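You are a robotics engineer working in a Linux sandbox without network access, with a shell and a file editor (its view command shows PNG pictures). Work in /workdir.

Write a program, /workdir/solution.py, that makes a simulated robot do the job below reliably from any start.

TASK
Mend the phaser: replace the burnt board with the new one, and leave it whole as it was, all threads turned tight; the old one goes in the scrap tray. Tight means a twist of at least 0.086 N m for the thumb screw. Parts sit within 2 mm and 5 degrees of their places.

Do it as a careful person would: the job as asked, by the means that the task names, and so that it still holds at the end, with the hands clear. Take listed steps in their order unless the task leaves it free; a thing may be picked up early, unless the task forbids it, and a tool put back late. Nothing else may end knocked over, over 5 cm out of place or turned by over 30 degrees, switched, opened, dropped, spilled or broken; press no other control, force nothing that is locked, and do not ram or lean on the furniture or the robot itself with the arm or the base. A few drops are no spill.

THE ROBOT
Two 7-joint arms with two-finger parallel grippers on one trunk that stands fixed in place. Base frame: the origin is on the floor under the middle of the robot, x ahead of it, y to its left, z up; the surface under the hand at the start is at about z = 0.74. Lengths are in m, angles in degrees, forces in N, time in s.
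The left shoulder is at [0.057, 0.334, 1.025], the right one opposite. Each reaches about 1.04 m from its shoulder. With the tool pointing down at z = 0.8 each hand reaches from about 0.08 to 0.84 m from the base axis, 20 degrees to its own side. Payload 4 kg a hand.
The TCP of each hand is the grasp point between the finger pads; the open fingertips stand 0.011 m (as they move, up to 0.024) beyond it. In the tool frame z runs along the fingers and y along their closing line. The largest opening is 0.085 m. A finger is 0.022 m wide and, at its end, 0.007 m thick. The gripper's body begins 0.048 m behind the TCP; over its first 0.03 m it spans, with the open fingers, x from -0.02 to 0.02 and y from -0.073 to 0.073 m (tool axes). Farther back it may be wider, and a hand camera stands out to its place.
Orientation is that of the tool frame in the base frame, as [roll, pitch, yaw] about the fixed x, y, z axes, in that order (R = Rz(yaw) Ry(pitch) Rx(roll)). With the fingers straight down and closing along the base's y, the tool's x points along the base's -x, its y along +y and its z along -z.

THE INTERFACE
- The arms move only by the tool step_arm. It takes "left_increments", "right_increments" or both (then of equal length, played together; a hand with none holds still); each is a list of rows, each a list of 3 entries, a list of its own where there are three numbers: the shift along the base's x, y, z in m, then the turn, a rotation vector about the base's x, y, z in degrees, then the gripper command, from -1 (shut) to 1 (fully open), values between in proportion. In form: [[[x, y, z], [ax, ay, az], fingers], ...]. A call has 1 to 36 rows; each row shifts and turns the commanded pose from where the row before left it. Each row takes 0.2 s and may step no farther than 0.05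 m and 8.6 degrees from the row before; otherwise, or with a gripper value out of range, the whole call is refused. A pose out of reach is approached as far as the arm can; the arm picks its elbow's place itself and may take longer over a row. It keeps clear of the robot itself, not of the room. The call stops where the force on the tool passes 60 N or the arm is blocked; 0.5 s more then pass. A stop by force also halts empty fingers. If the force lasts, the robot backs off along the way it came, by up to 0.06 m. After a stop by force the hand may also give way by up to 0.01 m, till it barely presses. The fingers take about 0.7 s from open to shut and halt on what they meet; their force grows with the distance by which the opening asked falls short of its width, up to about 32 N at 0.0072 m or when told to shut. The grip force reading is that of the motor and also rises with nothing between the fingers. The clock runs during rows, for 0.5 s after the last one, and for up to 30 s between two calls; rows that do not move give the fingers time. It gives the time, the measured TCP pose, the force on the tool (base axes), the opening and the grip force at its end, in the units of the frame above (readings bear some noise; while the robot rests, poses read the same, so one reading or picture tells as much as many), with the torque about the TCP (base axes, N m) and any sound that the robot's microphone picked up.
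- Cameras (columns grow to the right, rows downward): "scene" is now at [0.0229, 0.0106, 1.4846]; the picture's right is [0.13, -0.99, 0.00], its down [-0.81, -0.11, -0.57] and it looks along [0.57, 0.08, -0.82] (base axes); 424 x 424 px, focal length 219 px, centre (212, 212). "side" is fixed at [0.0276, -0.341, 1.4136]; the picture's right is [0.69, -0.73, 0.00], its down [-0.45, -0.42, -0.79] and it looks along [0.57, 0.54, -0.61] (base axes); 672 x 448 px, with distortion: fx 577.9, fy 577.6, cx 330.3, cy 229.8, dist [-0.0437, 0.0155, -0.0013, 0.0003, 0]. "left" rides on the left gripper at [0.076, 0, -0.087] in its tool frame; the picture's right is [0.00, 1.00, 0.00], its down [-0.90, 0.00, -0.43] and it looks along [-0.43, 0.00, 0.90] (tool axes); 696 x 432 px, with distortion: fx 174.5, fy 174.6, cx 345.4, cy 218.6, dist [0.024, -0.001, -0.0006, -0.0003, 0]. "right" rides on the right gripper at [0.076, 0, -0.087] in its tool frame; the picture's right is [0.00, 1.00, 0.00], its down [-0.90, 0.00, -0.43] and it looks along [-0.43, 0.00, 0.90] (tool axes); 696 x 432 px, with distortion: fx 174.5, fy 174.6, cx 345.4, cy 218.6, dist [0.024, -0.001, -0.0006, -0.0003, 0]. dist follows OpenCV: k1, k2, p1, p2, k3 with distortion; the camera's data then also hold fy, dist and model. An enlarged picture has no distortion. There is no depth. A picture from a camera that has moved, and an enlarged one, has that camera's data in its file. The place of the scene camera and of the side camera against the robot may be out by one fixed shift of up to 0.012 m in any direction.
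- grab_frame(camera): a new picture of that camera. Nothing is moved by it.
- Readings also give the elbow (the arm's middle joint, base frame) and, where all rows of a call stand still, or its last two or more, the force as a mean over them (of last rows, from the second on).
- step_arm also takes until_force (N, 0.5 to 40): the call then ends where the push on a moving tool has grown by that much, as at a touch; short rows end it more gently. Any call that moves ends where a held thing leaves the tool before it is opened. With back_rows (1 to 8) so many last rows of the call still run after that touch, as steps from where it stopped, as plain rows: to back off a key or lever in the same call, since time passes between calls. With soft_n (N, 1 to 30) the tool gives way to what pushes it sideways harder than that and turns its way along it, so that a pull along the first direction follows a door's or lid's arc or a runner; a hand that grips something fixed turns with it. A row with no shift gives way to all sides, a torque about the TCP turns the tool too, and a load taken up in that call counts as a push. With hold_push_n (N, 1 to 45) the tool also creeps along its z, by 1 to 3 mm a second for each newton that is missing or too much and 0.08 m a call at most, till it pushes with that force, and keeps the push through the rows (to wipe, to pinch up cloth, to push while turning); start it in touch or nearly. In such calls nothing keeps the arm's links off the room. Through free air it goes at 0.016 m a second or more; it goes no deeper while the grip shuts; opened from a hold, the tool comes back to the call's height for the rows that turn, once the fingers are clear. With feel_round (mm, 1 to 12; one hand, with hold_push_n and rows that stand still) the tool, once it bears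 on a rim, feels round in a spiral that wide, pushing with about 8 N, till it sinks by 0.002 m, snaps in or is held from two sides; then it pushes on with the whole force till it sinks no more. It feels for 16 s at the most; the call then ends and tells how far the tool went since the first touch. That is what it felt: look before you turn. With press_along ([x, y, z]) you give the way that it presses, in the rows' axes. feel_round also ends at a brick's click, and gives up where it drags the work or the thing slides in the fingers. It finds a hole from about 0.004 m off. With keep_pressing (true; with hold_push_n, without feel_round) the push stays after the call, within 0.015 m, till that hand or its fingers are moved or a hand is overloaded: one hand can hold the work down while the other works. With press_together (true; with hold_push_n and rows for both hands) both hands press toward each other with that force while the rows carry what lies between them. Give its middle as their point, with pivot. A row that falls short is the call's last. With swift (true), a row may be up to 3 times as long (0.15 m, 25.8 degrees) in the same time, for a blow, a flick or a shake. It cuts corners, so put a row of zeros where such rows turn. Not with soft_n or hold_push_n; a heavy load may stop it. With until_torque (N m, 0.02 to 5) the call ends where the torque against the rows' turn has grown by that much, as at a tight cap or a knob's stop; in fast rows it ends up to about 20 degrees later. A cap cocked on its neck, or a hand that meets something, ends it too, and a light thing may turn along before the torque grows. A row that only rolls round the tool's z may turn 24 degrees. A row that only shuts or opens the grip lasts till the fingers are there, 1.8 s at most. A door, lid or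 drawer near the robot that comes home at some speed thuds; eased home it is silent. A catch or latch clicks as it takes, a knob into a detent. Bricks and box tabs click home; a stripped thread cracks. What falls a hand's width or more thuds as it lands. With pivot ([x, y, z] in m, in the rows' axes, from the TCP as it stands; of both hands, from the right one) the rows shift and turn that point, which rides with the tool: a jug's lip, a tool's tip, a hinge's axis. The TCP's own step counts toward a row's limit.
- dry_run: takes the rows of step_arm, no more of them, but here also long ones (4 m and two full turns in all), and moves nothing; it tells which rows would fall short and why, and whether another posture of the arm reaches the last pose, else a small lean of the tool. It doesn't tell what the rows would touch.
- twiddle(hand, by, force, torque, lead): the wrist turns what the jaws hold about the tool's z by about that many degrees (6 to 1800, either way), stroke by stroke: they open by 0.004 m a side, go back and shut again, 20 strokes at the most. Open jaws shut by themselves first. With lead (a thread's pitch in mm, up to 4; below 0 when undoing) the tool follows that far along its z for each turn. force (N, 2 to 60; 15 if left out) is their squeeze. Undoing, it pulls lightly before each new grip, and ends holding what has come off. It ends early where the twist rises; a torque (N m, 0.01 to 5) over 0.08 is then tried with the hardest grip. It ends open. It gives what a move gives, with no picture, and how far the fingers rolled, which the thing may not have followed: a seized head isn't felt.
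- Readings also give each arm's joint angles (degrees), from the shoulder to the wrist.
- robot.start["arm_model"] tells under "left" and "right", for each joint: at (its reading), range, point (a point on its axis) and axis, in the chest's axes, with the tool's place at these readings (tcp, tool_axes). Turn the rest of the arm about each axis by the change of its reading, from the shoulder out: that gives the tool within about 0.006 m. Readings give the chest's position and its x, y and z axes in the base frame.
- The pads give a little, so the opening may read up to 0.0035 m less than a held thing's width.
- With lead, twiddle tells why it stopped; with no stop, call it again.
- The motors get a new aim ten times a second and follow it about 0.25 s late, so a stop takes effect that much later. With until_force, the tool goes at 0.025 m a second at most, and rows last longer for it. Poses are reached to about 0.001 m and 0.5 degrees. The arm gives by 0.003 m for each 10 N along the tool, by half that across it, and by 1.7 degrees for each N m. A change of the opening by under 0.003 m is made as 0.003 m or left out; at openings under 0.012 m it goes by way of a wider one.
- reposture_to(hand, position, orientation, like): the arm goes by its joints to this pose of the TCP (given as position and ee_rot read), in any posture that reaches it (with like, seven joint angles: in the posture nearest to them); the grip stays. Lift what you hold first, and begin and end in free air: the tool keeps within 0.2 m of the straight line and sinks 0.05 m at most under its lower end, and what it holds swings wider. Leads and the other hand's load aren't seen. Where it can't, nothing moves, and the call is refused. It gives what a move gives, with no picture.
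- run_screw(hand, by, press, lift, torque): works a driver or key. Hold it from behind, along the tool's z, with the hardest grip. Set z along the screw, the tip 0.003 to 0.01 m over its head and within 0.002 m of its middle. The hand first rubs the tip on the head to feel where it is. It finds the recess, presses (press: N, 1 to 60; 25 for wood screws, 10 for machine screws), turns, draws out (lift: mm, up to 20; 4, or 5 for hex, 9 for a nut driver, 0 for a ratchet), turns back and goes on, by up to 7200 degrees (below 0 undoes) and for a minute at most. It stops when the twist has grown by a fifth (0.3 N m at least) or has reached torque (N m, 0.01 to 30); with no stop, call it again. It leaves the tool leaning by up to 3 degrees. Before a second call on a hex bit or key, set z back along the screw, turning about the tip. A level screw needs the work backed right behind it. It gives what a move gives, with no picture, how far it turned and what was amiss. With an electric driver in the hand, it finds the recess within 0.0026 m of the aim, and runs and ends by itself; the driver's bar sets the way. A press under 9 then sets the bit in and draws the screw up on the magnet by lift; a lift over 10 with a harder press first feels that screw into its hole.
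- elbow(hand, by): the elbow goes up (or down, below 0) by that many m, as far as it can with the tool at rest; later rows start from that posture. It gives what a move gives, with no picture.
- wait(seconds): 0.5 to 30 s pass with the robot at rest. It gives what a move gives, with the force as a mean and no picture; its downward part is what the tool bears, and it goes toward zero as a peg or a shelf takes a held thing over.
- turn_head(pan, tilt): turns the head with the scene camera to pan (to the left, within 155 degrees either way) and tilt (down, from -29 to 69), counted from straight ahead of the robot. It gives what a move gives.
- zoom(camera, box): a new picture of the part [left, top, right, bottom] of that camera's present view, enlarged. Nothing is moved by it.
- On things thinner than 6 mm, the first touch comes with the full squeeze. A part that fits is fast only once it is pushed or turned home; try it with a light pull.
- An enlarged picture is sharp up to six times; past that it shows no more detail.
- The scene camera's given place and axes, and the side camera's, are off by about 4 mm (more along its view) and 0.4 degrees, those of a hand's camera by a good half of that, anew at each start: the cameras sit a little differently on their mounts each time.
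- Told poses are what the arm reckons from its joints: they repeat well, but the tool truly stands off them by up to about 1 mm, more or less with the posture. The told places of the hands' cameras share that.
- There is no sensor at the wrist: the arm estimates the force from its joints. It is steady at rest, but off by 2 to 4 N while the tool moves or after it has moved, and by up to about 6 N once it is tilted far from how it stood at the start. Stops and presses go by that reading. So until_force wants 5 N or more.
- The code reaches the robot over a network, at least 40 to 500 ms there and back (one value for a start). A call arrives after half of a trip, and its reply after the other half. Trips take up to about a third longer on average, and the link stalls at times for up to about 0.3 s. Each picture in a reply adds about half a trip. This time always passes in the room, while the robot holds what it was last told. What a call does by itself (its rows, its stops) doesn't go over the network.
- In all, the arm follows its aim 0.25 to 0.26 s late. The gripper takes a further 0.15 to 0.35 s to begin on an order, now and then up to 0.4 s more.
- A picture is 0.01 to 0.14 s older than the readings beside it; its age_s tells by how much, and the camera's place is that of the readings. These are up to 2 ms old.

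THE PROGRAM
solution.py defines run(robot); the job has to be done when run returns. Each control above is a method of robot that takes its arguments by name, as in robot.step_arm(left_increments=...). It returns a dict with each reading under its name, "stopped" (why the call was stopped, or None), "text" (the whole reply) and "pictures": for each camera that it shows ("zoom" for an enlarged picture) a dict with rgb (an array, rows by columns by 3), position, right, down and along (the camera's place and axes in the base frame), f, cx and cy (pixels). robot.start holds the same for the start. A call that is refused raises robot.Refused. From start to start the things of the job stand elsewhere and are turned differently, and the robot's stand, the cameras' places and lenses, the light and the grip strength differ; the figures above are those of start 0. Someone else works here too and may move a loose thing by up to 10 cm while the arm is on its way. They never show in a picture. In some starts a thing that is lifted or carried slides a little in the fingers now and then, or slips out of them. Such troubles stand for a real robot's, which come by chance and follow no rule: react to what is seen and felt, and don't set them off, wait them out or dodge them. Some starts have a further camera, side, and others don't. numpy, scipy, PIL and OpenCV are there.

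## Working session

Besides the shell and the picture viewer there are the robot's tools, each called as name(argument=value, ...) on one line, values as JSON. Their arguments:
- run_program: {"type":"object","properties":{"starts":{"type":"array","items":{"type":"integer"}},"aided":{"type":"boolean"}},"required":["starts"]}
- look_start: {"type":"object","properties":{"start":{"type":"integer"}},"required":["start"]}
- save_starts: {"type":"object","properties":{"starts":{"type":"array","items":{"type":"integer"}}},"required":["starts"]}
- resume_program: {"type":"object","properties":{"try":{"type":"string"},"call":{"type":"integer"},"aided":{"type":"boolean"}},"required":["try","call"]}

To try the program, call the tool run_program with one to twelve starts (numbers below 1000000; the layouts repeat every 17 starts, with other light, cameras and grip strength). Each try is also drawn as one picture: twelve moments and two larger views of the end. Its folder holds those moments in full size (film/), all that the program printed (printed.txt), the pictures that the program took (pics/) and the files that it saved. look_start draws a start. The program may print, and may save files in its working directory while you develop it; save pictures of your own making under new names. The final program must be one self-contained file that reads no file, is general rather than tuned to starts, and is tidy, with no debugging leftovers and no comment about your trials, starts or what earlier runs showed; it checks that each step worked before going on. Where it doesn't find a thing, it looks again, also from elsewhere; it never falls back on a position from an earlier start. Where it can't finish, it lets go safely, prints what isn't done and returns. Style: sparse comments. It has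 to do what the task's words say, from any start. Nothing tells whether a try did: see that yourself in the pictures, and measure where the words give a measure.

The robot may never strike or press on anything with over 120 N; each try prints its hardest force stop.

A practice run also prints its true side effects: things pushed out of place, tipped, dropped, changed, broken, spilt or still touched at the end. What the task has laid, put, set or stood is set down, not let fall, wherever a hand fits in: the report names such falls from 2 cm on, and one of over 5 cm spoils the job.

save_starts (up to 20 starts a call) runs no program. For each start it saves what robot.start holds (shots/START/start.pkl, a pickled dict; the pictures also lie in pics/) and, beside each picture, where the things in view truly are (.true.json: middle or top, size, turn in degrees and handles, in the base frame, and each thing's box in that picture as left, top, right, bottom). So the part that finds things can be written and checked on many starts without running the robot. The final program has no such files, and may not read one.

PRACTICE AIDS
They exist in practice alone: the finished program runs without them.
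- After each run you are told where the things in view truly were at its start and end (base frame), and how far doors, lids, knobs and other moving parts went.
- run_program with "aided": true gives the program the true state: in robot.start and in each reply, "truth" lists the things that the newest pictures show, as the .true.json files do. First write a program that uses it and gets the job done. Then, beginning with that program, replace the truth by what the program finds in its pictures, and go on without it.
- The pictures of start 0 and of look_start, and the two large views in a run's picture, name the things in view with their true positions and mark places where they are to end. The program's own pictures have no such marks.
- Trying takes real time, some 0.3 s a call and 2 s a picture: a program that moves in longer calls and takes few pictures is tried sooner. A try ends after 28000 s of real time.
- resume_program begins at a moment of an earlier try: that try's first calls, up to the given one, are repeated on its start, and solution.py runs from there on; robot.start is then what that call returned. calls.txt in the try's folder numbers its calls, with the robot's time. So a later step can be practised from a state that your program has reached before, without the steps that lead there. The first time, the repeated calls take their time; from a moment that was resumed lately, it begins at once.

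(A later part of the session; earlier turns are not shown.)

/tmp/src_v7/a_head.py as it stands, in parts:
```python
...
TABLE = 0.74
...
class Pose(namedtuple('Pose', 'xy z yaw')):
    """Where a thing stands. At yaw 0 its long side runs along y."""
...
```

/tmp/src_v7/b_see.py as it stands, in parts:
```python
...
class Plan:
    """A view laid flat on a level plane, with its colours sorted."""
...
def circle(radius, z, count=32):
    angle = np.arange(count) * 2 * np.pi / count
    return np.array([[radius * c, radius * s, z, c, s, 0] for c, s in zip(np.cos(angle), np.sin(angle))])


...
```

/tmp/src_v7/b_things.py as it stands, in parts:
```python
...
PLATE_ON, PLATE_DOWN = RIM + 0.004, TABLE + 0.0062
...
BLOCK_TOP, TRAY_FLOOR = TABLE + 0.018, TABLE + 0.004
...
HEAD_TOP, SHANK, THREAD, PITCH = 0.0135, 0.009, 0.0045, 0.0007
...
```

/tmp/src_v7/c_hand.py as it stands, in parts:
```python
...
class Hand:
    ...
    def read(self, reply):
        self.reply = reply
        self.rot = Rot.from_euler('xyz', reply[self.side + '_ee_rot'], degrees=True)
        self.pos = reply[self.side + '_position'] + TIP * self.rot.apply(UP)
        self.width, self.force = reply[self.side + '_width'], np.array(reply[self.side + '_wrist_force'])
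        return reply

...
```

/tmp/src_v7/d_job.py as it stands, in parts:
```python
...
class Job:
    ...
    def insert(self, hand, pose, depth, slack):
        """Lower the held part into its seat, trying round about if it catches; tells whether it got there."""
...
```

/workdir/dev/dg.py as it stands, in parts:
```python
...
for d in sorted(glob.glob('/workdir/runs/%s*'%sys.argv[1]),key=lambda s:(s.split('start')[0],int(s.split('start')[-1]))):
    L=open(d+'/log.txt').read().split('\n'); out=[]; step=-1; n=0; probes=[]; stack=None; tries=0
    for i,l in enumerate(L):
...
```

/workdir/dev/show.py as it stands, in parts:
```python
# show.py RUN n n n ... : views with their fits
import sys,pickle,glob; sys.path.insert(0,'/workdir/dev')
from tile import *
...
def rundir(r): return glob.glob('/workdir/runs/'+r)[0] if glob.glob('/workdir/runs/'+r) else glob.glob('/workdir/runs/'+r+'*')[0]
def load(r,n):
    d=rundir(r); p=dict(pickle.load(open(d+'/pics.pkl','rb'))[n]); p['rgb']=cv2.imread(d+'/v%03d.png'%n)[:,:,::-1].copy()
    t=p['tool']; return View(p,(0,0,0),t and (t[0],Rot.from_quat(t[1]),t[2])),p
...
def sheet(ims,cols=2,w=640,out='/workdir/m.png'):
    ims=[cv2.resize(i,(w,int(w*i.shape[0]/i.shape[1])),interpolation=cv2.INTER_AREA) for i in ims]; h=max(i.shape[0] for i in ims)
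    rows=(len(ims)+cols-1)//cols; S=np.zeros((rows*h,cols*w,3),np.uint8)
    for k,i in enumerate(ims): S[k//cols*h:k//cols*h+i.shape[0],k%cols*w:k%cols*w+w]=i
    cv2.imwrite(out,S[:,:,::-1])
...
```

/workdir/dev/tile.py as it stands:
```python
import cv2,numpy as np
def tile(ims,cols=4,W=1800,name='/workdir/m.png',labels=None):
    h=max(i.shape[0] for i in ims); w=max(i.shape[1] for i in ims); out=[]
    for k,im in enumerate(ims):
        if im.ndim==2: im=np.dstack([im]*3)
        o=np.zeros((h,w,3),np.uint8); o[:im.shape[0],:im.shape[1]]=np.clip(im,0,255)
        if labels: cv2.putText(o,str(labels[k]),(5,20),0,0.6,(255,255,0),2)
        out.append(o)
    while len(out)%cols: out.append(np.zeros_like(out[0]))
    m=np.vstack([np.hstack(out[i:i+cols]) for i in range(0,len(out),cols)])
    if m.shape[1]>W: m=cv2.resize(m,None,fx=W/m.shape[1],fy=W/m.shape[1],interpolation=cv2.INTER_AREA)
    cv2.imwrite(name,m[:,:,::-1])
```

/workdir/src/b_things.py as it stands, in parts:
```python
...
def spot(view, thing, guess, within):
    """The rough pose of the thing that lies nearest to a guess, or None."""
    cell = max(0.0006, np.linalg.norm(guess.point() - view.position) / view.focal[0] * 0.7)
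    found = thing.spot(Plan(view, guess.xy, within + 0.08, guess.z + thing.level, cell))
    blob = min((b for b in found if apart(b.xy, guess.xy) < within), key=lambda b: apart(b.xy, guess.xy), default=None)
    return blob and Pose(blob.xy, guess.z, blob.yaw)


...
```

run_program(starts=[3,8,12,44,56,64], aided=true)

```text
start 3: the program ran to its end; ended at 225 s after 100 calls; force stops 0; side effects: none; picture: runs/075_start3/film.png
truly, at the start (base frame, m): back plate middle [0.6, -0.01, 0.813], turned -90.0 degrees; new board middle [0.663, 0.225, 0.752], turned -143.0 degrees; thumb screw middle [0.6, 0.043, 0.813], turned -90.0 degrees; thumb screw middle [0.6, -0.062, 0.813], turned -90.0 degrees; scrap top [0.662, -0.193, 0.744], turned -90.0 degrees; screw block middle [0.555, -0.18, 0.749], turned -90.0 degrees; phaser pedal middle [0.6, -0.01, 0.783], turned -90.0 degrees; pole piece middle [0.582, -0.296, 0.759], turned -90.0 degrees; pole piece middle [0.582, -0.328, 0.759], turned -90.0 degrees; pole piece middle [0.618, -0.296, 0.759], turned -90.0 degrees; pole piece middle [0.582, -0.36, 0.759], turned -90.0 degrees; pole piece middle [0.618, -0.328, 0.759], turned -90.0 degrees; scrap tray middle [0.662, -0.193, 0.751], turned -90.0 degrees; pole block middle [0.6, -0.344, 0.748], turned -90.0 degrees; pole piece middle [0.618, -0.36, 0.759], turned -90.0 degrees; pole piece middle [0.582, -0.392, 0.759], turned -90.0 degrees
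truly, at the end (base frame, m): back plate middle [0.6, -0.01, 0.813], turned -90.0 degrees; new board middle [0.663, 0.225, 0.752], turned -143.0 degrees; thumb screw middle [0.599, 0.042, 0.813], turned -90.0 degrees; thumb screw middle [0.558, -0.196, 0.769], turned 89.0 degrees; scrap top [0.662, -0.193, 0.744], turned -90.0 degrees; bush nut middle [0.545, 0.449, 0.752], turned -39.0 degrees; bone top nut middle [0.565, 0.401, 0.753], turned 0.0 degrees; pole piece middle [0.582, -0.36, 0.759], turned -90.0 degrees; pole piece middle [0.582, -0.328, 0.759], turned -90.0 degrees; pole piece middle [0.582, -0.392, 0.759], turned -90.0 degrees; pole piece middle [0.582, -0.296, 0.759], turned -90.0 degrees; bush nut middle [0.545, 0.491, 0.752], turned -56.0 degrees; ukulele neck middle [0.46, 0.598, 0.767], turned -90.0 degrees; bush washer middle [0.583, 0.449, 0.757], turned -90.0 degrees; pole block middle [0.6, -0.344, 0.748], turned -90.0 degrees; pole piece middle [0.618, -0.36, 0.759], turned -90.0 degrees
ran through at 225 s

start 8: the program ran to its end; ended at 521 s after 291 calls; force stops 0; side effects: none; picture: runs/075_start8/film.png
truly, at the start (base frame, m): back plate middle [0.55, -0.11, 0.813], turned -90.0 degrees; new board middle [0.425, -0.056, 0.752], turned 94.0 degrees; thumb screw middle [0.55, -0.057, 0.813], turned -90.0 degrees; thumb screw middle [0.55, -0.162, 0.813], turned -90.0 degrees; scrap top [0.612, -0.293, 0.744], turned -90.0 degrees; screw block middle [0.505, -0.28, 0.749], turned -90.0 degrees; pole piece middle [0.532, -0.396, 0.759], turned -90.0 degrees; pole piece middle [0.568, -0.396, 0.759], turned -90.0 degrees; pole piece middle [0.532, -0.428, 0.759], turned -90.0 degrees; phaser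 pedal middle [0.55, -0.11, 0.783], turned -90.0 degrees; pole piece middle [0.568, -0.428, 0.759], turned -90.0 degrees; scrap tray middle [0.612, -0.293, 0.751], turned -90.0 degrees; pole piece middle [0.532, -0.46, 0.759], turned -90.0 degrees; pole block middle [0.55, -0.444, 0.748], turned -90.0 degrees; pole piece middle [0.568, -0.46, 0.759], turned -90.0 degrees; pole piece middle [0.532, -0.492, 0.759], turned -90.0 degrees
truly, at the end (base frame, m): back plate middle [0.55, -0.109, 0.813], turned -90.0 degrees; new board middle [0.425, -0.056, 0.752], turned 94.0 degrees; thumb screw middle [0.55, -0.057, 0.813], turned -90.0 degrees; thumb screw middle [0.547, -0.203, 0.752], turned 43.0 degrees; scrap top [0.613, -0.293, 0.744], turned -90.0 degrees; ukulele neck middle [0.41, 0.498, 0.767], turned -90.0 degrees; bush nut middle [0.495, 0.349, 0.752], turned -39.0 degrees; bush nut middle [0.495, 0.391, 0.752], turned -56.0 degrees; neck stand middle [0.41, 0.482, 0.748], turned -90.0 degrees; bush nut middle [0.495, 0.433, 0.752], turned -73.0 degrees; pole piece middle [0.532, -0.396, 0.759], turned -90.0 degrees; bone top nut middle [0.515, 0.301, 0.753], turned 0.0 degrees; bush washer middle [0.533, 0.349, 0.757], turned -90.0 degrees; bush washer middle [0.533, 0.391, 0.757], turned -90.0 degrees; screw block middle [0.505, -0.282, 0.749], turned -93.0 degrees; pole piece middle [0.532, -0.428, 0.759], turned -90.0 degrees
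ran through at 521 s

start 12: the program ran to its end; ended at 568 s after 310 calls; force stops 0; side effects: none; picture: runs/075_start12/film.png
truly, at the start (base frame, m): back plate middle [0.6, -0.06, 0.813], turned -90.0 degrees; new board middle [0.681, 0.182, 0.752], turned 56.0 degrees; thumb screw middle [0.6, -0.007, 0.813], turned -90.0 degrees; thumb screw middle [0.6, -0.112, 0.813], turned -90.0 degrees; scrap top [0.662, -0.243, 0.744], turned -90.0 degrees; screw block middle [0.555, -0.23, 0.749], turned -90.0 degrees; pole piece middle [0.582, -0.346, 0.759], turned -90.0 degrees; pole piece middle [0.582, -0.378, 0.759], turned -90.0 degrees; pole piece middle [0.618, -0.346, 0.759], turned -90.0 degrees; pole piece middle [0.582, -0.41, 0.759], turned -90.0 degrees; pole piece middle [0.618, -0.378, 0.759], turned -90.0 degrees; pole block middle [0.6, -0.394, 0.748], turned -90.0 degrees; phaser pedal middle [0.6, -0.06, 0.783], turned -90.0 degrees; bone top nut middle [0.565, 0.351, 0.753], turned 0.0 degrees; pole piece middle [0.582, -0.442, 0.759], turned -90.0 degrees; pole piece middle [0.618, -0.41, 0.759], turned -90.0 degrees
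truly, at the end (base frame, m): back plate middle [0.6, -0.059, 0.813], turned -90.0 degrees; new board middle [0.681, 0.182, 0.752], turned 56.0 degrees; thumb screw middle [0.6, -0.007, 0.813], turned -90.0 degrees; thumb screw middle [0.562, -0.158, 0.748], turned 40.0 degrees; scrap top [0.639, -0.233, 0.744], turned -87.0 degrees; ukulele neck middle [0.46, 0.548, 0.767], turned -90.0 degrees; bush nut middle [0.545, 0.399, 0.752], turned -39.0 degrees; bush nut middle [0.545, 0.441, 0.752], turned -56.0 degrees; bone top nut middle [0.565, 0.351, 0.753], turned 0.0 degrees; neck stand middle [0.46, 0.532, 0.748], turned -90.0 degrees; pole piece middle [0.582, -0.346, 0.759], turned -90.0 degrees; pole piece middle [0.582, -0.378, 0.759], turned -90.0 degrees; pole piece middle [0.582, -0.41, 0.759], turned -90.0 degrees; bush washer middle [0.583, 0.399, 0.757], turned -90.0 degrees; bush nut middle [0.545, 0.483, 0.752], turned -73.0 degrees; pole piece middle [0.582, -0.442, 0.759], turned -90.0 degrees
ran through at 568 s

start 44: the program ran to its end; ended at 256 s after 102 calls; force stops 0; side effects: none; picture: runs/075_start44/film.png
truly, at the start (base frame, m): back plate middle [0.7, -0.06, 0.813], turned -90.0 degrees; new board middle [0.716, 0.142, 0.752], turned -166.0 degrees; thumb screw middle [0.7, -0.007, 0.813], turned -90.0 degrees; thumb screw middle [0.7, -0.113, 0.813], turned -90.0 degrees; scrap top [0.762, -0.243, 0.744], turned -90.0 degrees; screw block middle [0.655, -0.23, 0.749], turned -90.0 degrees
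truly, at the end (base frame, m): back plate middle [0.699, -0.061, 0.813], turned -90.0 degrees; new board middle [0.716, 0.142, 0.752], turned -166.0 degrees; thumb screw middle [0.699, -0.008, 0.813], turned -90.0 degrees; thumb screw middle [0.678, -0.178, 0.751], turned 79.0 degrees; scrap top [0.762, -0.243, 0.744], turned -90.0 degrees; ukulele neck middle [0.56, 0.548, 0.767], turned -90.0 degrees; neck stand middle [0.56, 0.532, 0.748], turned -90.0 degrees; bush nut middle [0.645, 0.399, 0.752], turned -39.0 degrees; bush nut middle [0.645, 0.441, 0.752], turned -56.0 degrees; bone top nut middle [0.665, 0.351, 0.753], turned 0.0 degrees; bush nut middle [0.645, 0.483, 0.752], turned -73.0 degrees; pole piece middle [0.682, -0.346, 0.759], turned -90.0 degrees; pole piece middle [0.682, -0.378, 0.759], turned -90.0 degrees; pole piece middle [0.682, -0.41, 0.759], turned -90.0 degrees; bush washer middle [0.683, 0.399, 0.757], turned -90.0 degrees; fittings board middle [0.665, 0.435, 0.748], turned -90.0 degrees
ran through at 255 s

start 56: the program ran to its end; ended at 214 s after 101 calls; force stops 0; side effects: none; picture: runs/075_start56/film.png
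truly, at the start (base frame, m): back plate middle [0.55, -0.01, 0.813], turned -90.0 degrees; new board middle [0.44, 0.178, 0.752], turned -11.0 degrees; thumb screw middle [0.55, 0.043, 0.813], turned -90.0 degrees; thumb screw middle [0.55, -0.063, 0.813], turned -90.0 degrees; scrap top [0.612, -0.193, 0.744], turned -90.0 degrees; screw block middle [0.505, -0.18, 0.749], turned -90.0 degrees; phaser pedal middle [0.55, -0.01, 0.783], turned -90.0 degrees; pole piece middle [0.532, -0.296, 0.759], turned -90.0 degrees; scrap tray middle [0.612, -0.193, 0.751], turned -90.0 degrees; pole piece middle [0.568, -0.296, 0.759], turned -90.0 degrees; pole piece middle [0.532, -0.328, 0.759], turned -90.0 degrees; pole piece middle [0.568, -0.328, 0.759], turned -90.0 degrees; pole piece middle [0.532, -0.36, 0.759], turned -90.0 degrees; pole block middle [0.55, -0.344, 0.748], turned -90.0 degrees; pole piece middle [0.568, -0.36, 0.759], turned -90.0 degrees; maple spacer middle [0.636, -0.348, 0.754], turned -90.0 degrees
truly, at the end (base frame, m): back plate middle [0.55, -0.01, 0.813], turned -89.0 degrees; new board middle [0.44, 0.178, 0.752], turned -11.0 degrees; thumb screw middle [0.549, 0.043, 0.813], turned -89.0 degrees; thumb screw middle [0.508, -0.19, 0.769], turned 88.0 degrees; scrap top [0.612, -0.193, 0.744], turned -90.0 degrees; pole piece middle [0.532, -0.36, 0.759], turned -90.0 degrees; bone top nut middle [0.515, 0.401, 0.753], turned 0.0 degrees; pole piece middle [0.532, -0.328, 0.759], turned -90.0 degrees; pole piece middle [0.532, -0.392, 0.759], turned -90.0 degrees; bush nut middle [0.495, 0.449, 0.752], turned -39.0 degrees; pole piece middle [0.532, -0.296, 0.759], turned -90.0 degrees; bush washer middle [0.533, 0.449, 0.757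], turned -90.0 degrees; bush nut middle [0.495, 0.491, 0.752], turned -56.0 degrees; pole piece middle [0.568, -0.36, 0.759], turned -90.0 degrees; pole block middle [0.55, -0.344, 0.748], turned -90.0 degrees; pole piece middle [0.568, -0.328, 0.759], turned -90.0 degrees
ran through at 214 s

start 64: the program ran to its end; ended at 498 s after 283 calls; force stops 0; side effects: fp scrap was pushed out of place; fp scrap was dropped, not set down; picture: runs/075_start64/film.png
truly, at the start (base frame, m): back plate middle [0.65, 0.09, 0.813], turned -90.0 degrees; new board middle [0.506, 0.11, 0.752], turned -31.0 degrees; thumb screw middle [0.65, 0.143, 0.813], turned -90.0 degrees; thumb screw middle [0.65, 0.038, 0.813], turned -90.0 degrees; scrap top [0.712, -0.093, 0.744], turned -90.0 degrees; pole piece middle [0.632, -0.196, 0.759], turned -90.0 degrees; pole piece middle [0.632, -0.228, 0.759], turned -90.0 degrees; screw block middle [0.605, -0.08, 0.749], turned -90.0 degrees; pole piece middle [0.632, -0.26, 0.759], turned -90.0 degrees; pole piece middle [0.668, -0.196, 0.759], turned -90.0 degrees; pole piece middle [0.668, -0.228, 0.759], turned -90.0 degrees; pole piece middle [0.632, -0.292, 0.759], turned -90.0 degrees; pole block middle [0.65, -0.244, 0.748], turned -90.0 degrees; pole piece middle [0.668, -0.26, 0.759], turned -90.0 degrees; pole piece middle [0.668, -0.292, 0.759], turned -90.0 degrees; scrap tray middle [0.712, -0.093, 0.751], turned -90.0 degrees
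truly, at the end (base frame, m): back plate middle [0.65, 0.09, 0.813], turned -90.0 degrees; new board middle [0.506, 0.11, 0.752], turned -31.0 degrees; thumb screw middle [0.649, 0.143, 0.813], turned -90.0 degrees; thumb screw middle [0.631, -0.076, 0.748], turned 4.0 degrees; scrap top [0.354, -0.316, 0.744], turned 0.0 degrees; scrap tray middle [0.354, -0.316, 0.751], turned 0.0 degrees; pole piece middle [0.632, -0.292, 0.759], turned -90.0 degrees; pole piece middle [0.632, -0.26, 0.759], turned -90.0 degrees; bone top nut middle [0.615, 0.501, 0.753], turned 0.0 degrees; pole piece middle [0.632, -0.228, 0.759], turned -90.0 degrees; bush nut middle [0.595, 0.549, 0.752], turned -39.0 degrees; pole piece middle [0.668, -0.292, 0.759], turned -90.0 degrees; pole piece middle [0.632, -0.196, 0.759], turned -90.0 degrees; pole block middle [0.65, -0.244, 0.748], turned -90.0 degrees; pole piece middle [0.668, -0.26, 0.759], turned -90.0 degrees; bush washer middle [0.633, 0.549, 0.757], turned -90.0 degrees
ran through at 498 s
```

```bash
cd /workdir; grep -H "SCREW \|blind\|not seen\|DROP" runs/075_*/log.txt | cut -c10-120 | awk '{printf "%s%s", $0, (/blind|not seen/ ? "\n" : " | ")}' | sed 's/start[0-9]*\/log.txt: *[0-9]* #[0-9]* *//2g' | cut -c1-200; cat > /tmp/s1.py <<'EOF'
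import sys; sys.path.insert(0,'/workdir/dev')
from show import *
import re
D=[]
for d in sorted(glob.glob('/workdir/runs/075_*')):
    r=d.split('/')[-1]; L=open(d+'/log.txt').read()
    ref=int(re.findall(r'T v(\d+)',L.split('=== STEP 2')[1])[0]) if 'T v' in L.split('=== STEP 2')[1] else None
    for m in re.finditer(r'SCREW (\d+) \[([^\]]*)\] (\d+)',L):
        D.append((r,ref,int(m[1]),np.array(m[2].split(),float)/1000,int(m[3])))
pickle.dump(D,open('/workdir/dev/fallen.pkl','wb'))
ims=[]
for r,ref,n,c,t in D:
    v,p=load(r,n+1); P=Plan(v,c[:2],0.025,c[2],0.0002); im=np.clip(np.exp(P.logs)-12,0,255).astype(np.uint8).copy()
    cv2.putText(im,'%s %d t%d z%.0f'%(r[9:],n,t,c[2]*1000),(5,20),0,0.6,(255,255,0),2); ims.append(im)
sheet(ims,7,200)
EOF
python /tmp/s1.py
```

```text
start12/log.txt:  217 #96  DROP [ 579.6 -174.9] 0.838 | SCREW 15 [ 588. -173.  746.] 63 | blind 0.0 [ 589.1 -173.2  761.3]
start12/log.txt:  257 #121  SCREW 17 [ 580. -163.  748.] 90 | blind 0.0 [ 578.4 -163.   761.8]
start12/log.txt:  288 #139  SCREW 19 [ 578. -163.  748.] 90 | blind 0.0 [ 578.  -162.9  767.4]
start12/log.txt:  319 #158  SCREW 21 [ 578. -163.  748.] 90 | blind 0.0097 [ 577.5 -163.4  753.4]
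start12/log.txt:  350 #174  DROP [ 560.  -236.6] 0.8 | SCREW 23 [ 535. -241.  766.] 90 | blind 0.0189 [ 535.2 -241.5  758.1]
start12/log.txt:  386 #198  DROP [ 435.1 -126.1] 0.77 | SCREW 25 [ 435. -131.  748.] 90 | blind 0.0244 [ 434.2 -131.7  742.8]
start12/log.txt:  420 #219  DROP [ 557.3 -245. ] 0.8 | SCREW 27 [ 551. -257.  769.] 180 | blind 0.0168 [ 550.4 -257.3  758.2]
start12/log.txt:  457 #243  DROP [ 438.5 -140.7] 0.77 | SCREW 29 [ 437. -140.  751.] 180 | blind 0.0168 [ 436.2 -140.   742.8]
start12/log.txt:  494 #266  DROP [ 583.  -164.3] 0.838 | SCREW 31 [ 561. -158.  748.] 90 | blind 0.0 [ 560.4 -157.9  756.2]
start12/log.txt:  536 #293  SCREW 33 [ 562. -158.  748.] 90 | blind 0.0 [ 561.5 -157.9  756.2]
start3/log.txt:  214 #91  DROP [ 557.3 -195.5] 0.8 | not seen
start44/log.txt:  242 #93  DROP [ 678.5 -177.6] 0.838 | not seen
start56/log.txt:  203 #92  DROP [ 509.5 -189.5] 0.8 | not seen
start64/log.txt:  215 #93  DROP [615.9 -68.4] 0.8 | SCREW 15 [647. -81. 748.] 90 | blind 0.0 [647.2 -81.6 761.8]
start64/log.txt:  251 #118  SCREW 17 [641. -78. 748.] 90 | blind 0.0 [640.7 -78.1 762.2]
start64/log.txt:  279 #138  SCREW 19 [635. -75. 748.] 90 | blind 0.0 [635.  -75.5 761.9]
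start64/log.txt:  307 #158  SCREW 21 [631. -78. 748.] 90 | blind 0.0 [631.2 -78.1 762.2]
start64/log.txt:  337 #178  SCREW 23 [629. -75. 748.] 90 | blind 0.0028 [629.4 -75.5 758.3]
start64/log.txt:  362 #195  SCREW 25 [617. -77. 748.] 90 | blind 0.0 [617.3 -76.8 758. ]
start64/log.txt:  388 #212  SCREW 27 [619. -77. 748.] 90 | blind 0.0 [619.  -76.5 757.9]
start64/log.txt:  414 #229  SCREW 29 [624. -75. 748.] 90 | blind 0.0 [624.1 -75.5 758.1]
start64/log.txt:  443 #248  SCREW 31 [624. -75. 748.] 90 | blind 0.0 [623.7 -74.3 758.3]
start64/log.txt:  470 #267  SCREW 33 [625. -74. 748.] 90 | blind 0.0 [624.7 -74.4 758. ]
start8/log.txt:  207 #93  DROP [ 537.9 -197.3] 0.838 | SCREW 15 [ 528. -232.  751.] 180 | blind 0.0168 [ 527.7 -232.1  743. ]
start8/log.txt:  244 #115  DROP [ 409.  -184.6] 0.77 | SCREW 17 [ 408. -185.  751.] 180 | blind 0.0168 [ 407.5 -185.4  742.5]
start8/log.txt:  277 #138  DROP [ 542.7 -182.3] 0.838 | SCREW 19 [ 544. -204.  752.] 110 | blind 0.0 [ 543.4 -204.4  766. ]
start8/log.txt:  312 #162  SCREW 21 [ 544. -204.  752.] 110 | blind 0.0 [ 545.2 -203.3  757.8]
start8/log.txt:  342 #181  SCREW 23 [ 544. -204.  752.] 110 | blind 0.0 [ 544.4 -204.2  785.4]
start8/log.txt:  370 #200  SCREW 25 [ 544. -204.  752.] 110 | blind 0.0 [ 543.4 -204.1  766.7]
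start8/log.txt:  398 #217  SCREW 27 [ 544. -204.  752.] 110 | blind 0.0 [ 544.8 -203.2  758. ]
start8/log.txt:  428 #236  SCREW 29 [ 544. -204.  752.] 110 | blind 0.0 [ 545.5 -202.9  758.2]
start8/log.txt:  459 #254  SCREW 31 [ 544. -204.  752.] 110 | blind 0.0 [ 546.2 -203.4  758. ]
start8/log.txt:  490 #273  SCREW 33 [ 545. -204.  752.] 109 | blind 0.0 [ 546.9 -203.6  758.3]
```

View /workdir/m.png

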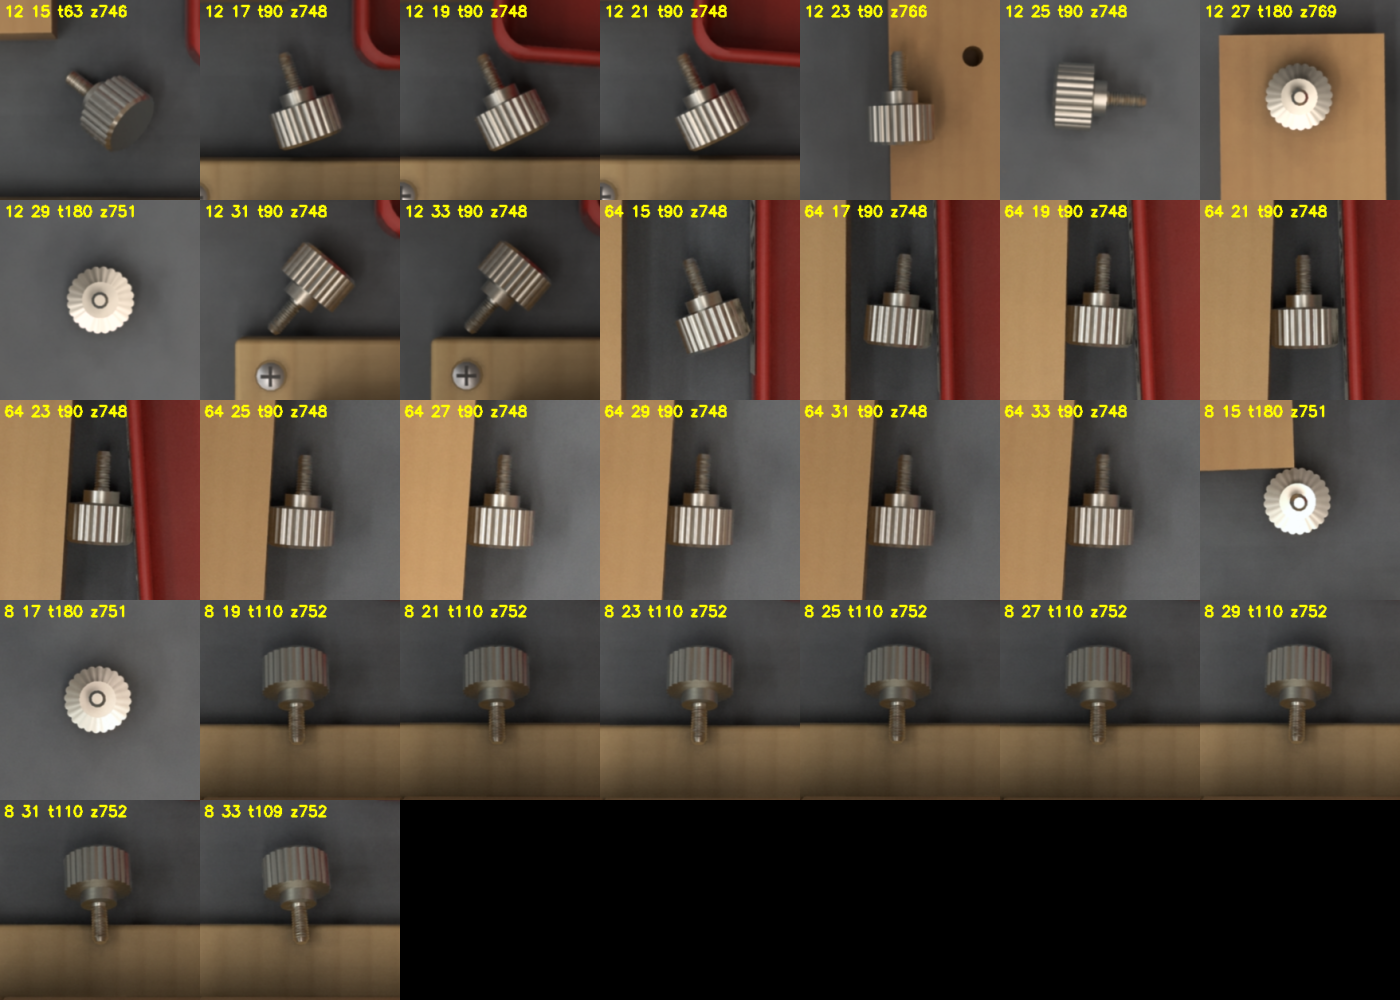

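```bash
cd /workdir && cat > /tmp/fallen.py <<'EOF'
def roughness(plan):
    slopes = np.gradient(cv2.GaussianBlur(plan.logs, (0, 0), 1), axis=(0, 1))
    return np.tanh(np.linalg.norm(np.concatenate(slopes, -1), axis=-1) / 0.04)


def screw_shape(yaw, tilt, cell):
    """Where a tilted screw is rough, seen from above with its head's middle at the centre."""
    shape, rot = np.zeros((int(0.042 / cell) | 1,) * 2, np.float32), Rot.from_euler('yz', [tilt, yaw], degrees=True)
    for radius, heights, rough in ((0.002, (-SHANK, 0), 1), (0.0045, (0, 0.004), 1), (0.0085, (0.004, HEAD_TOP), 1),
                                   (0.007 * (tilt < 90), (HEAD_TOP,), 0)):
        points = rot.apply(np.vstack([circle(radius, z - HEAD_MIDDLE)[:, :3] for z in heights]))[:, :2]
        cv2.fillConvexPoly(shape, cv2.convexHull(np.round(points / cell + len(shape) // 2).astype(np.int32)), rough)
    return shape


def measure_fallen(view, guess):
    """The middle of a fallen screw's head, with x from the tip to the head, and its tilt; or None."""
    plan, best = Plan(view, guess.xy, 0.037, guess.z, 0.0003), (0.0, None, None)
    rough = roughness(plan)
    for yaw, tilt in [(0, 180), *product(range(0, 360, 5), (63, 90))]:
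        shape = screw_shape(yaw, tilt, plan.cell)
        _, score, _, corner = cv2.minMaxLoc(cv2.matchTemplate(rough, shape, cv2.TM_CCOEFF_NORMED))
        if score > best[0]:
            best = score, Pose(plan.origin + (np.array(corner) + len(shape) // 2) * plan.cell, guess.z, yaw), tilt
    return best
HEAD_MIDDLE=0.009
EOF
cat > /tmp/s2.py <<'EOF'
import sys,time; sys.path.insert(0,'/workdir/dev')
from show import *
exec(open('/tmp/fallen.py').read())
D=pickle.load(open('/workdir/dev/fallen.pkl','rb')); ims=[]
for r,ref,n,c,t in D:
    v,p=load(r,n+1); t0=time.time(); s,pose,tilt=measure_fallen(v,Pose(c[:2]+[0.004,-0.005],0.749,0)); dt=time.time()-t0
    P=Plan(v,pose.xy,0.021,pose.z,0.0002); im=np.clip(np.exp(P.logs)-12,0,255).astype(np.uint8).copy()
    sh=screw_shape(pose.yaw,tilt,0.0002); cv2.drawContours(im,cv2.findContours(sh.astype(np.uint8),cv2.RETR_LIST,cv2.CHAIN_APPROX_NONE)[0],-1,(0,255,255),1)
    cv2.putText(im,'%s %d t%d>%d %.2f'%(r[9:],n,t,tilt,s),(5,20),0,0.55,(255,255,0),2); ims.append(im)
print(dt); sheet(ims,7,200)
EOF
python /tmp/s2.py
```

```text
0.2681717872619629
```

View /workdir/m.png

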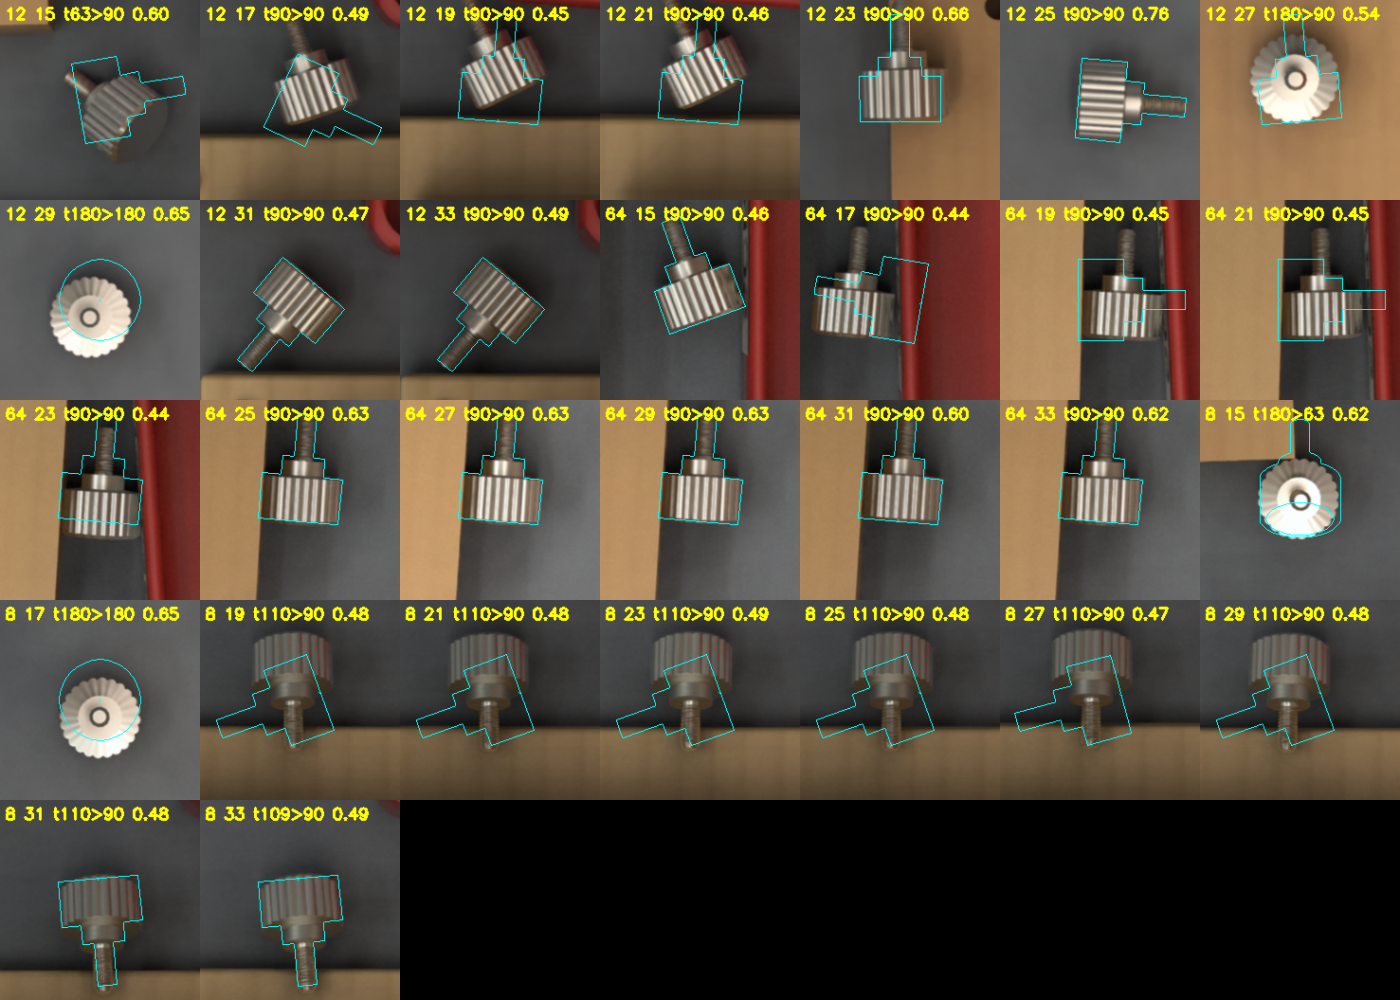

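```bash
cd /workdir && cat > /tmp/fallen.py <<'EOF'
HEAD_MIDDLE=0.009
def grain(image, least):
    """The directions of an image's edges, as doubled angles so that light and dark may change places."""
    down, across = np.gradient(cv2.GaussianBlur(image, (0, 0), 1))
    return np.dstack([across ** 2 - down ** 2, 2 * across * down]) / (across ** 2 + down ** 2 + least ** 2)[..., None]


def screw_shape(yaw, tilt, cell):
    """A sketch of a tilted screw from above, with its head's middle at the centre."""
    sketch, rot = np.zeros((int(0.042 / cell) | 1,) * 2, np.float32), Rot.from_euler('yz', [tilt, yaw], degrees=True)
    parts = [(0.002, -SHANK, 0), (0.0045, 0, 0.004), (0.0084, 0.004, HEAD_TOP), (0.0074, HEAD_TOP, HEAD_TOP)]
    for shade, (radius, *ends) in list(enumerate(parts, 1))[::1 if tilt < 90 else -1]:
        rings = np.array([rot.apply(circle(radius, z - HEAD_MIDDLE, 24)[:, :3]) for z in ends])
        pixels = np.round(rings[..., :2] / cell + len(sketch) // 2).astype(np.int32)
        cv2.fillConvexPoly(sketch, cv2.convexHull(np.vstack(pixels)), shade)
        if shade == 3:
            cv2.polylines(sketch, pixels.transpose(1, 0, 2)[7:18].copy(), False, 0)
    return sketch


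def measure_fallen(view, guess):
    """The middle of a fallen screw's head, with x from the tip to the head, and its tilt; or None."""
    plan, best = Plan(view, guess.xy, 0.037, guess.z, 0.0003), (0.0, None, None)
    seen = grain(plan.light, LEAST)
    for yaw, tilt in [(0, 180), *product(range(0, 360, 5), (63, 90))]:
        shape = grain(screw_shape(yaw, tilt, plan.cell), 0.1)
        _, score, _, corner = cv2.minMaxLoc(cv2.matchTemplate(seen, shape, cv2.TM_CCORR)/ (shape**2).sum()**POW)
        if score > best[0]:
            best = score, Pose(plan.origin + (np.array(corner) + len(shape) // 2) * plan.cell, guess.z, yaw), tilt
    return best
LEAST,POW=0.02,0.5
EOF
sed -i 's/cv2.drawContours(im,cv2.findContours(sh.astype(np.uint8),cv2.RETR_LIST/cv2.drawContours(im,cv2.findContours(cv2.morphologyEx(sh.astype(np.uint8),cv2.MORPH_CLOSE,np.ones((5,5))),cv2.RETR_EXTERNAL/' /tmp/s2.py; python /tmp/s2.py
```

```text
0.44455933570861816
```

View /workdir/m.png

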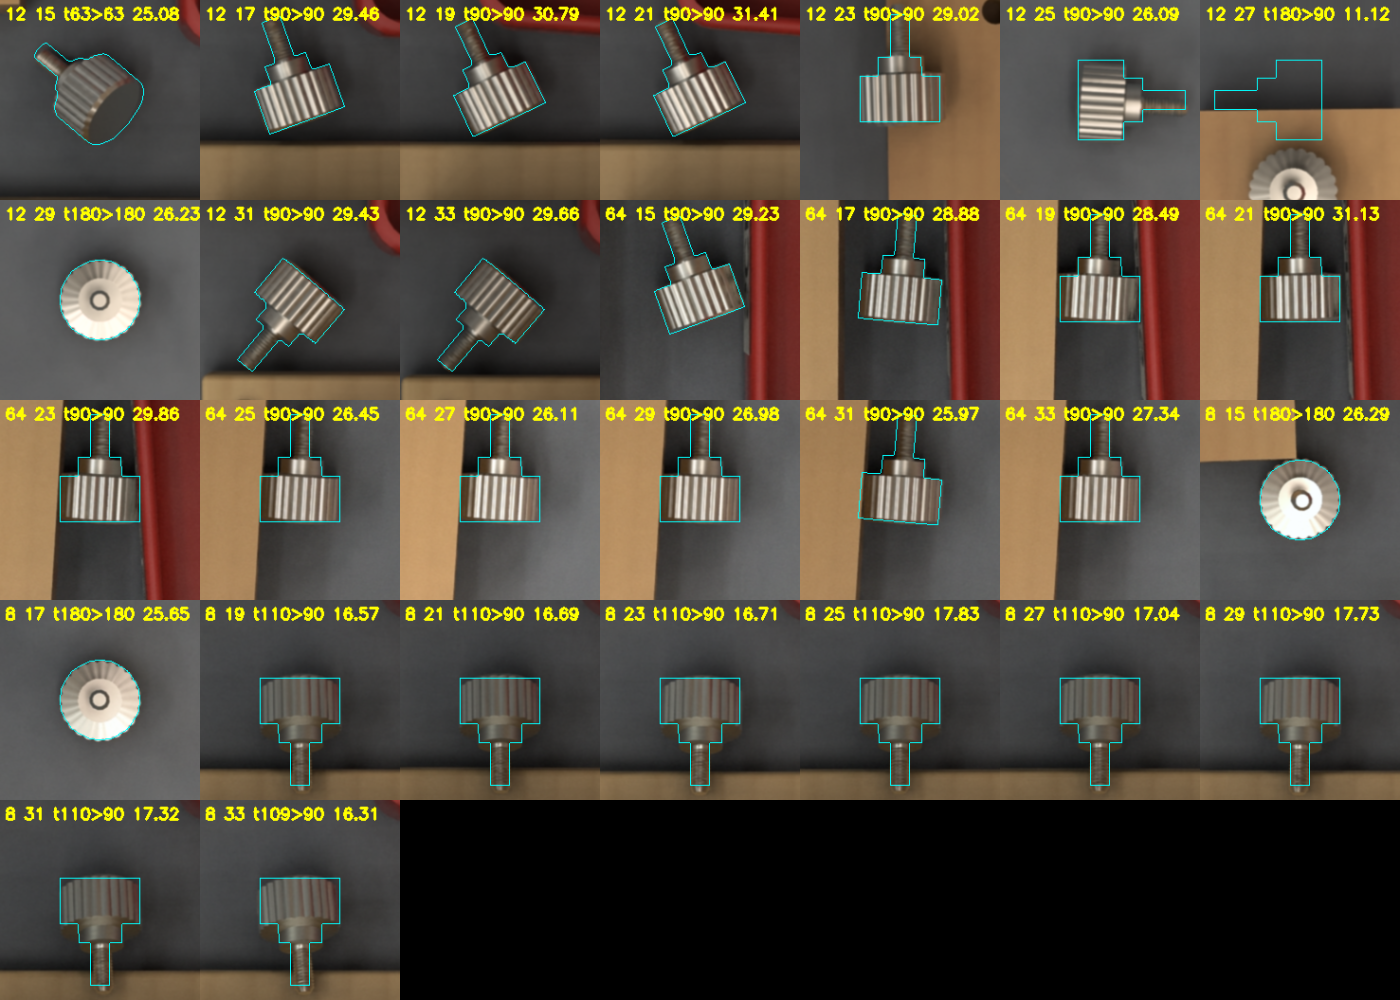

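```bash
cd /workdir && cat > /tmp/fallen.py <<'EOF'
HEAD_MIDDLE=0.009
def grain(image):
    """The directions of an image's edges, as doubled angles so that light and dark may change places."""
    down, across = np.gradient(cv2.GaussianBlur(image, (0, 0), SIG))
    return np.dstack([across ** 2 - down ** 2, 2 * across * down]) / (across ** 2 + down ** 2 + LEAST ** 2)[..., None]


def screw_shape(yaw, tilt, cell):
    """A sketch of a tilted screw from above, with its head's middle at the centre."""
    sketch, rot = np.zeros((int(0.04 / cell) | 1,) * 2, np.float32), Rot.from_euler('yz', [tilt, yaw], degrees=True)
    parts = [(0.002, -SHANK, 0), (0.0045, 0, 0.004), (0.0084, 0.004, HEAD_TOP), (0.0074, HEAD_TOP, HEAD_TOP)]
    for shade, (radius, *ends) in list(enumerate(parts, 1))[::1 if tilt < 90 else -1]:
        rings = np.array([rot.apply(circle(radius, z - HEAD_MIDDLE, 24)[:, :3]) for z in ends])
        pixels = np.round(rings[..., :2] / cell + len(sketch) // 2).astype(np.int32)
        cv2.fillConvexPoly(sketch, cv2.convexHull(np.vstack(pixels)), shade)
        if shade == 3:
            cv2.polylines(sketch, pixels.transpose(1, 0, 2)[7:18].copy(), False, 0)
    return sketch*K


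def measure_fallen(view, xy):
    best = (0.0, None, None)
    shapes = {state: grain(screw_shape(*state, CELL)) for state in [(0, 180), *product(range(0, 360, 8), (63, 90))]}
    for z in (TABLE + 0.009, TABLE + 0.018, BLOCK_TOP + 0.01, PLATE_ON + 0.009):
        plan = Plan(view, xy, 0.06, z, CELL)
        seen = grain(plan.light)
        for (yaw, tilt), shape in shapes.items():
            _, score, _, corner = cv2.minMaxLoc(cv2.matchTemplate(seen, shape/np.linalg.norm(shape), cv2.TM_CCORR))
            if score > best[0]:
                best = score, Pose(plan.origin + (np.array(corner) + len(shape) // 2) * plan.cell, z, yaw), tilt
    return best
LEAST,CELL,SIG,K=0.02,0.0003,1,0.2
EOF
cat > /tmp/s3.py <<'EOF'
import sys,time; sys.path.insert(0,'/workdir/dev')
from show import *
exec(open('/tmp/fallen.py').read())
for a in sys.argv[1:]: exec(a)
D=pickle.load(open('/workdir/dev/fallen.pkl','rb')); ims=[]
L=[(r,n+1,c[:2],t) for r,ref,n,c,t in D if (r[9:],n) not in [('64',k) for k in (19,21,27,29,31,33)]+[('8',k) for k in (21,23,25,27,29,31)]]
for r in ('073_start109','073_start111','073_start113','073_start115'):
    P=pickle.load(open(rundir(r)+'/pics.pkl','rb'))
    ns=[i for i,p in enumerate(P) if p['tool'] and p['fits']][:40:5]
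    for n in ns:
        p=P[n]; a=np.array(p['along']); L.append((r,n,(p['position']+a*(0.76-p['position'][2])/a[2])[:2],-1))
for r,n,xy,t in L:
    v,p=load(r,n); t0=time.time(); s,pose,tilt=measure_fallen(v,xy); dt=time.time()-t0
    P=Plan(v,pose.xy,0.02,pose.z,0.0002); im=np.clip(np.exp(P.logs)-12,0,255).astype(np.uint8).copy()
    sh=screw_shape(pose.yaw,tilt,0.0002)/K; cv2.drawContours(im,cv2.findContours(cv2.morphologyEx(sh.astype(np.uint8),cv2.MORPH_CLOSE,np.ones((5,5))),cv2.RETR_EXTERNAL,cv2.CHAIN_APPROX_NONE)[0],-1,(0,255,255),1)
    cv2.putText(im,'%s %d t%d>%d'%(r[9:],n,t,tilt),(5,20),0,0.6,(255,255,0),2); cv2.putText(im,'%.1f z%.0f'%(s,pose.z*1000),(5,190),0,0.7,(255,255,0),2); ims.append(im)
print(dt); sheet(ims,9,150)
EOF
python /tmp/s3.py
```

```text
2.2601494789123535
```

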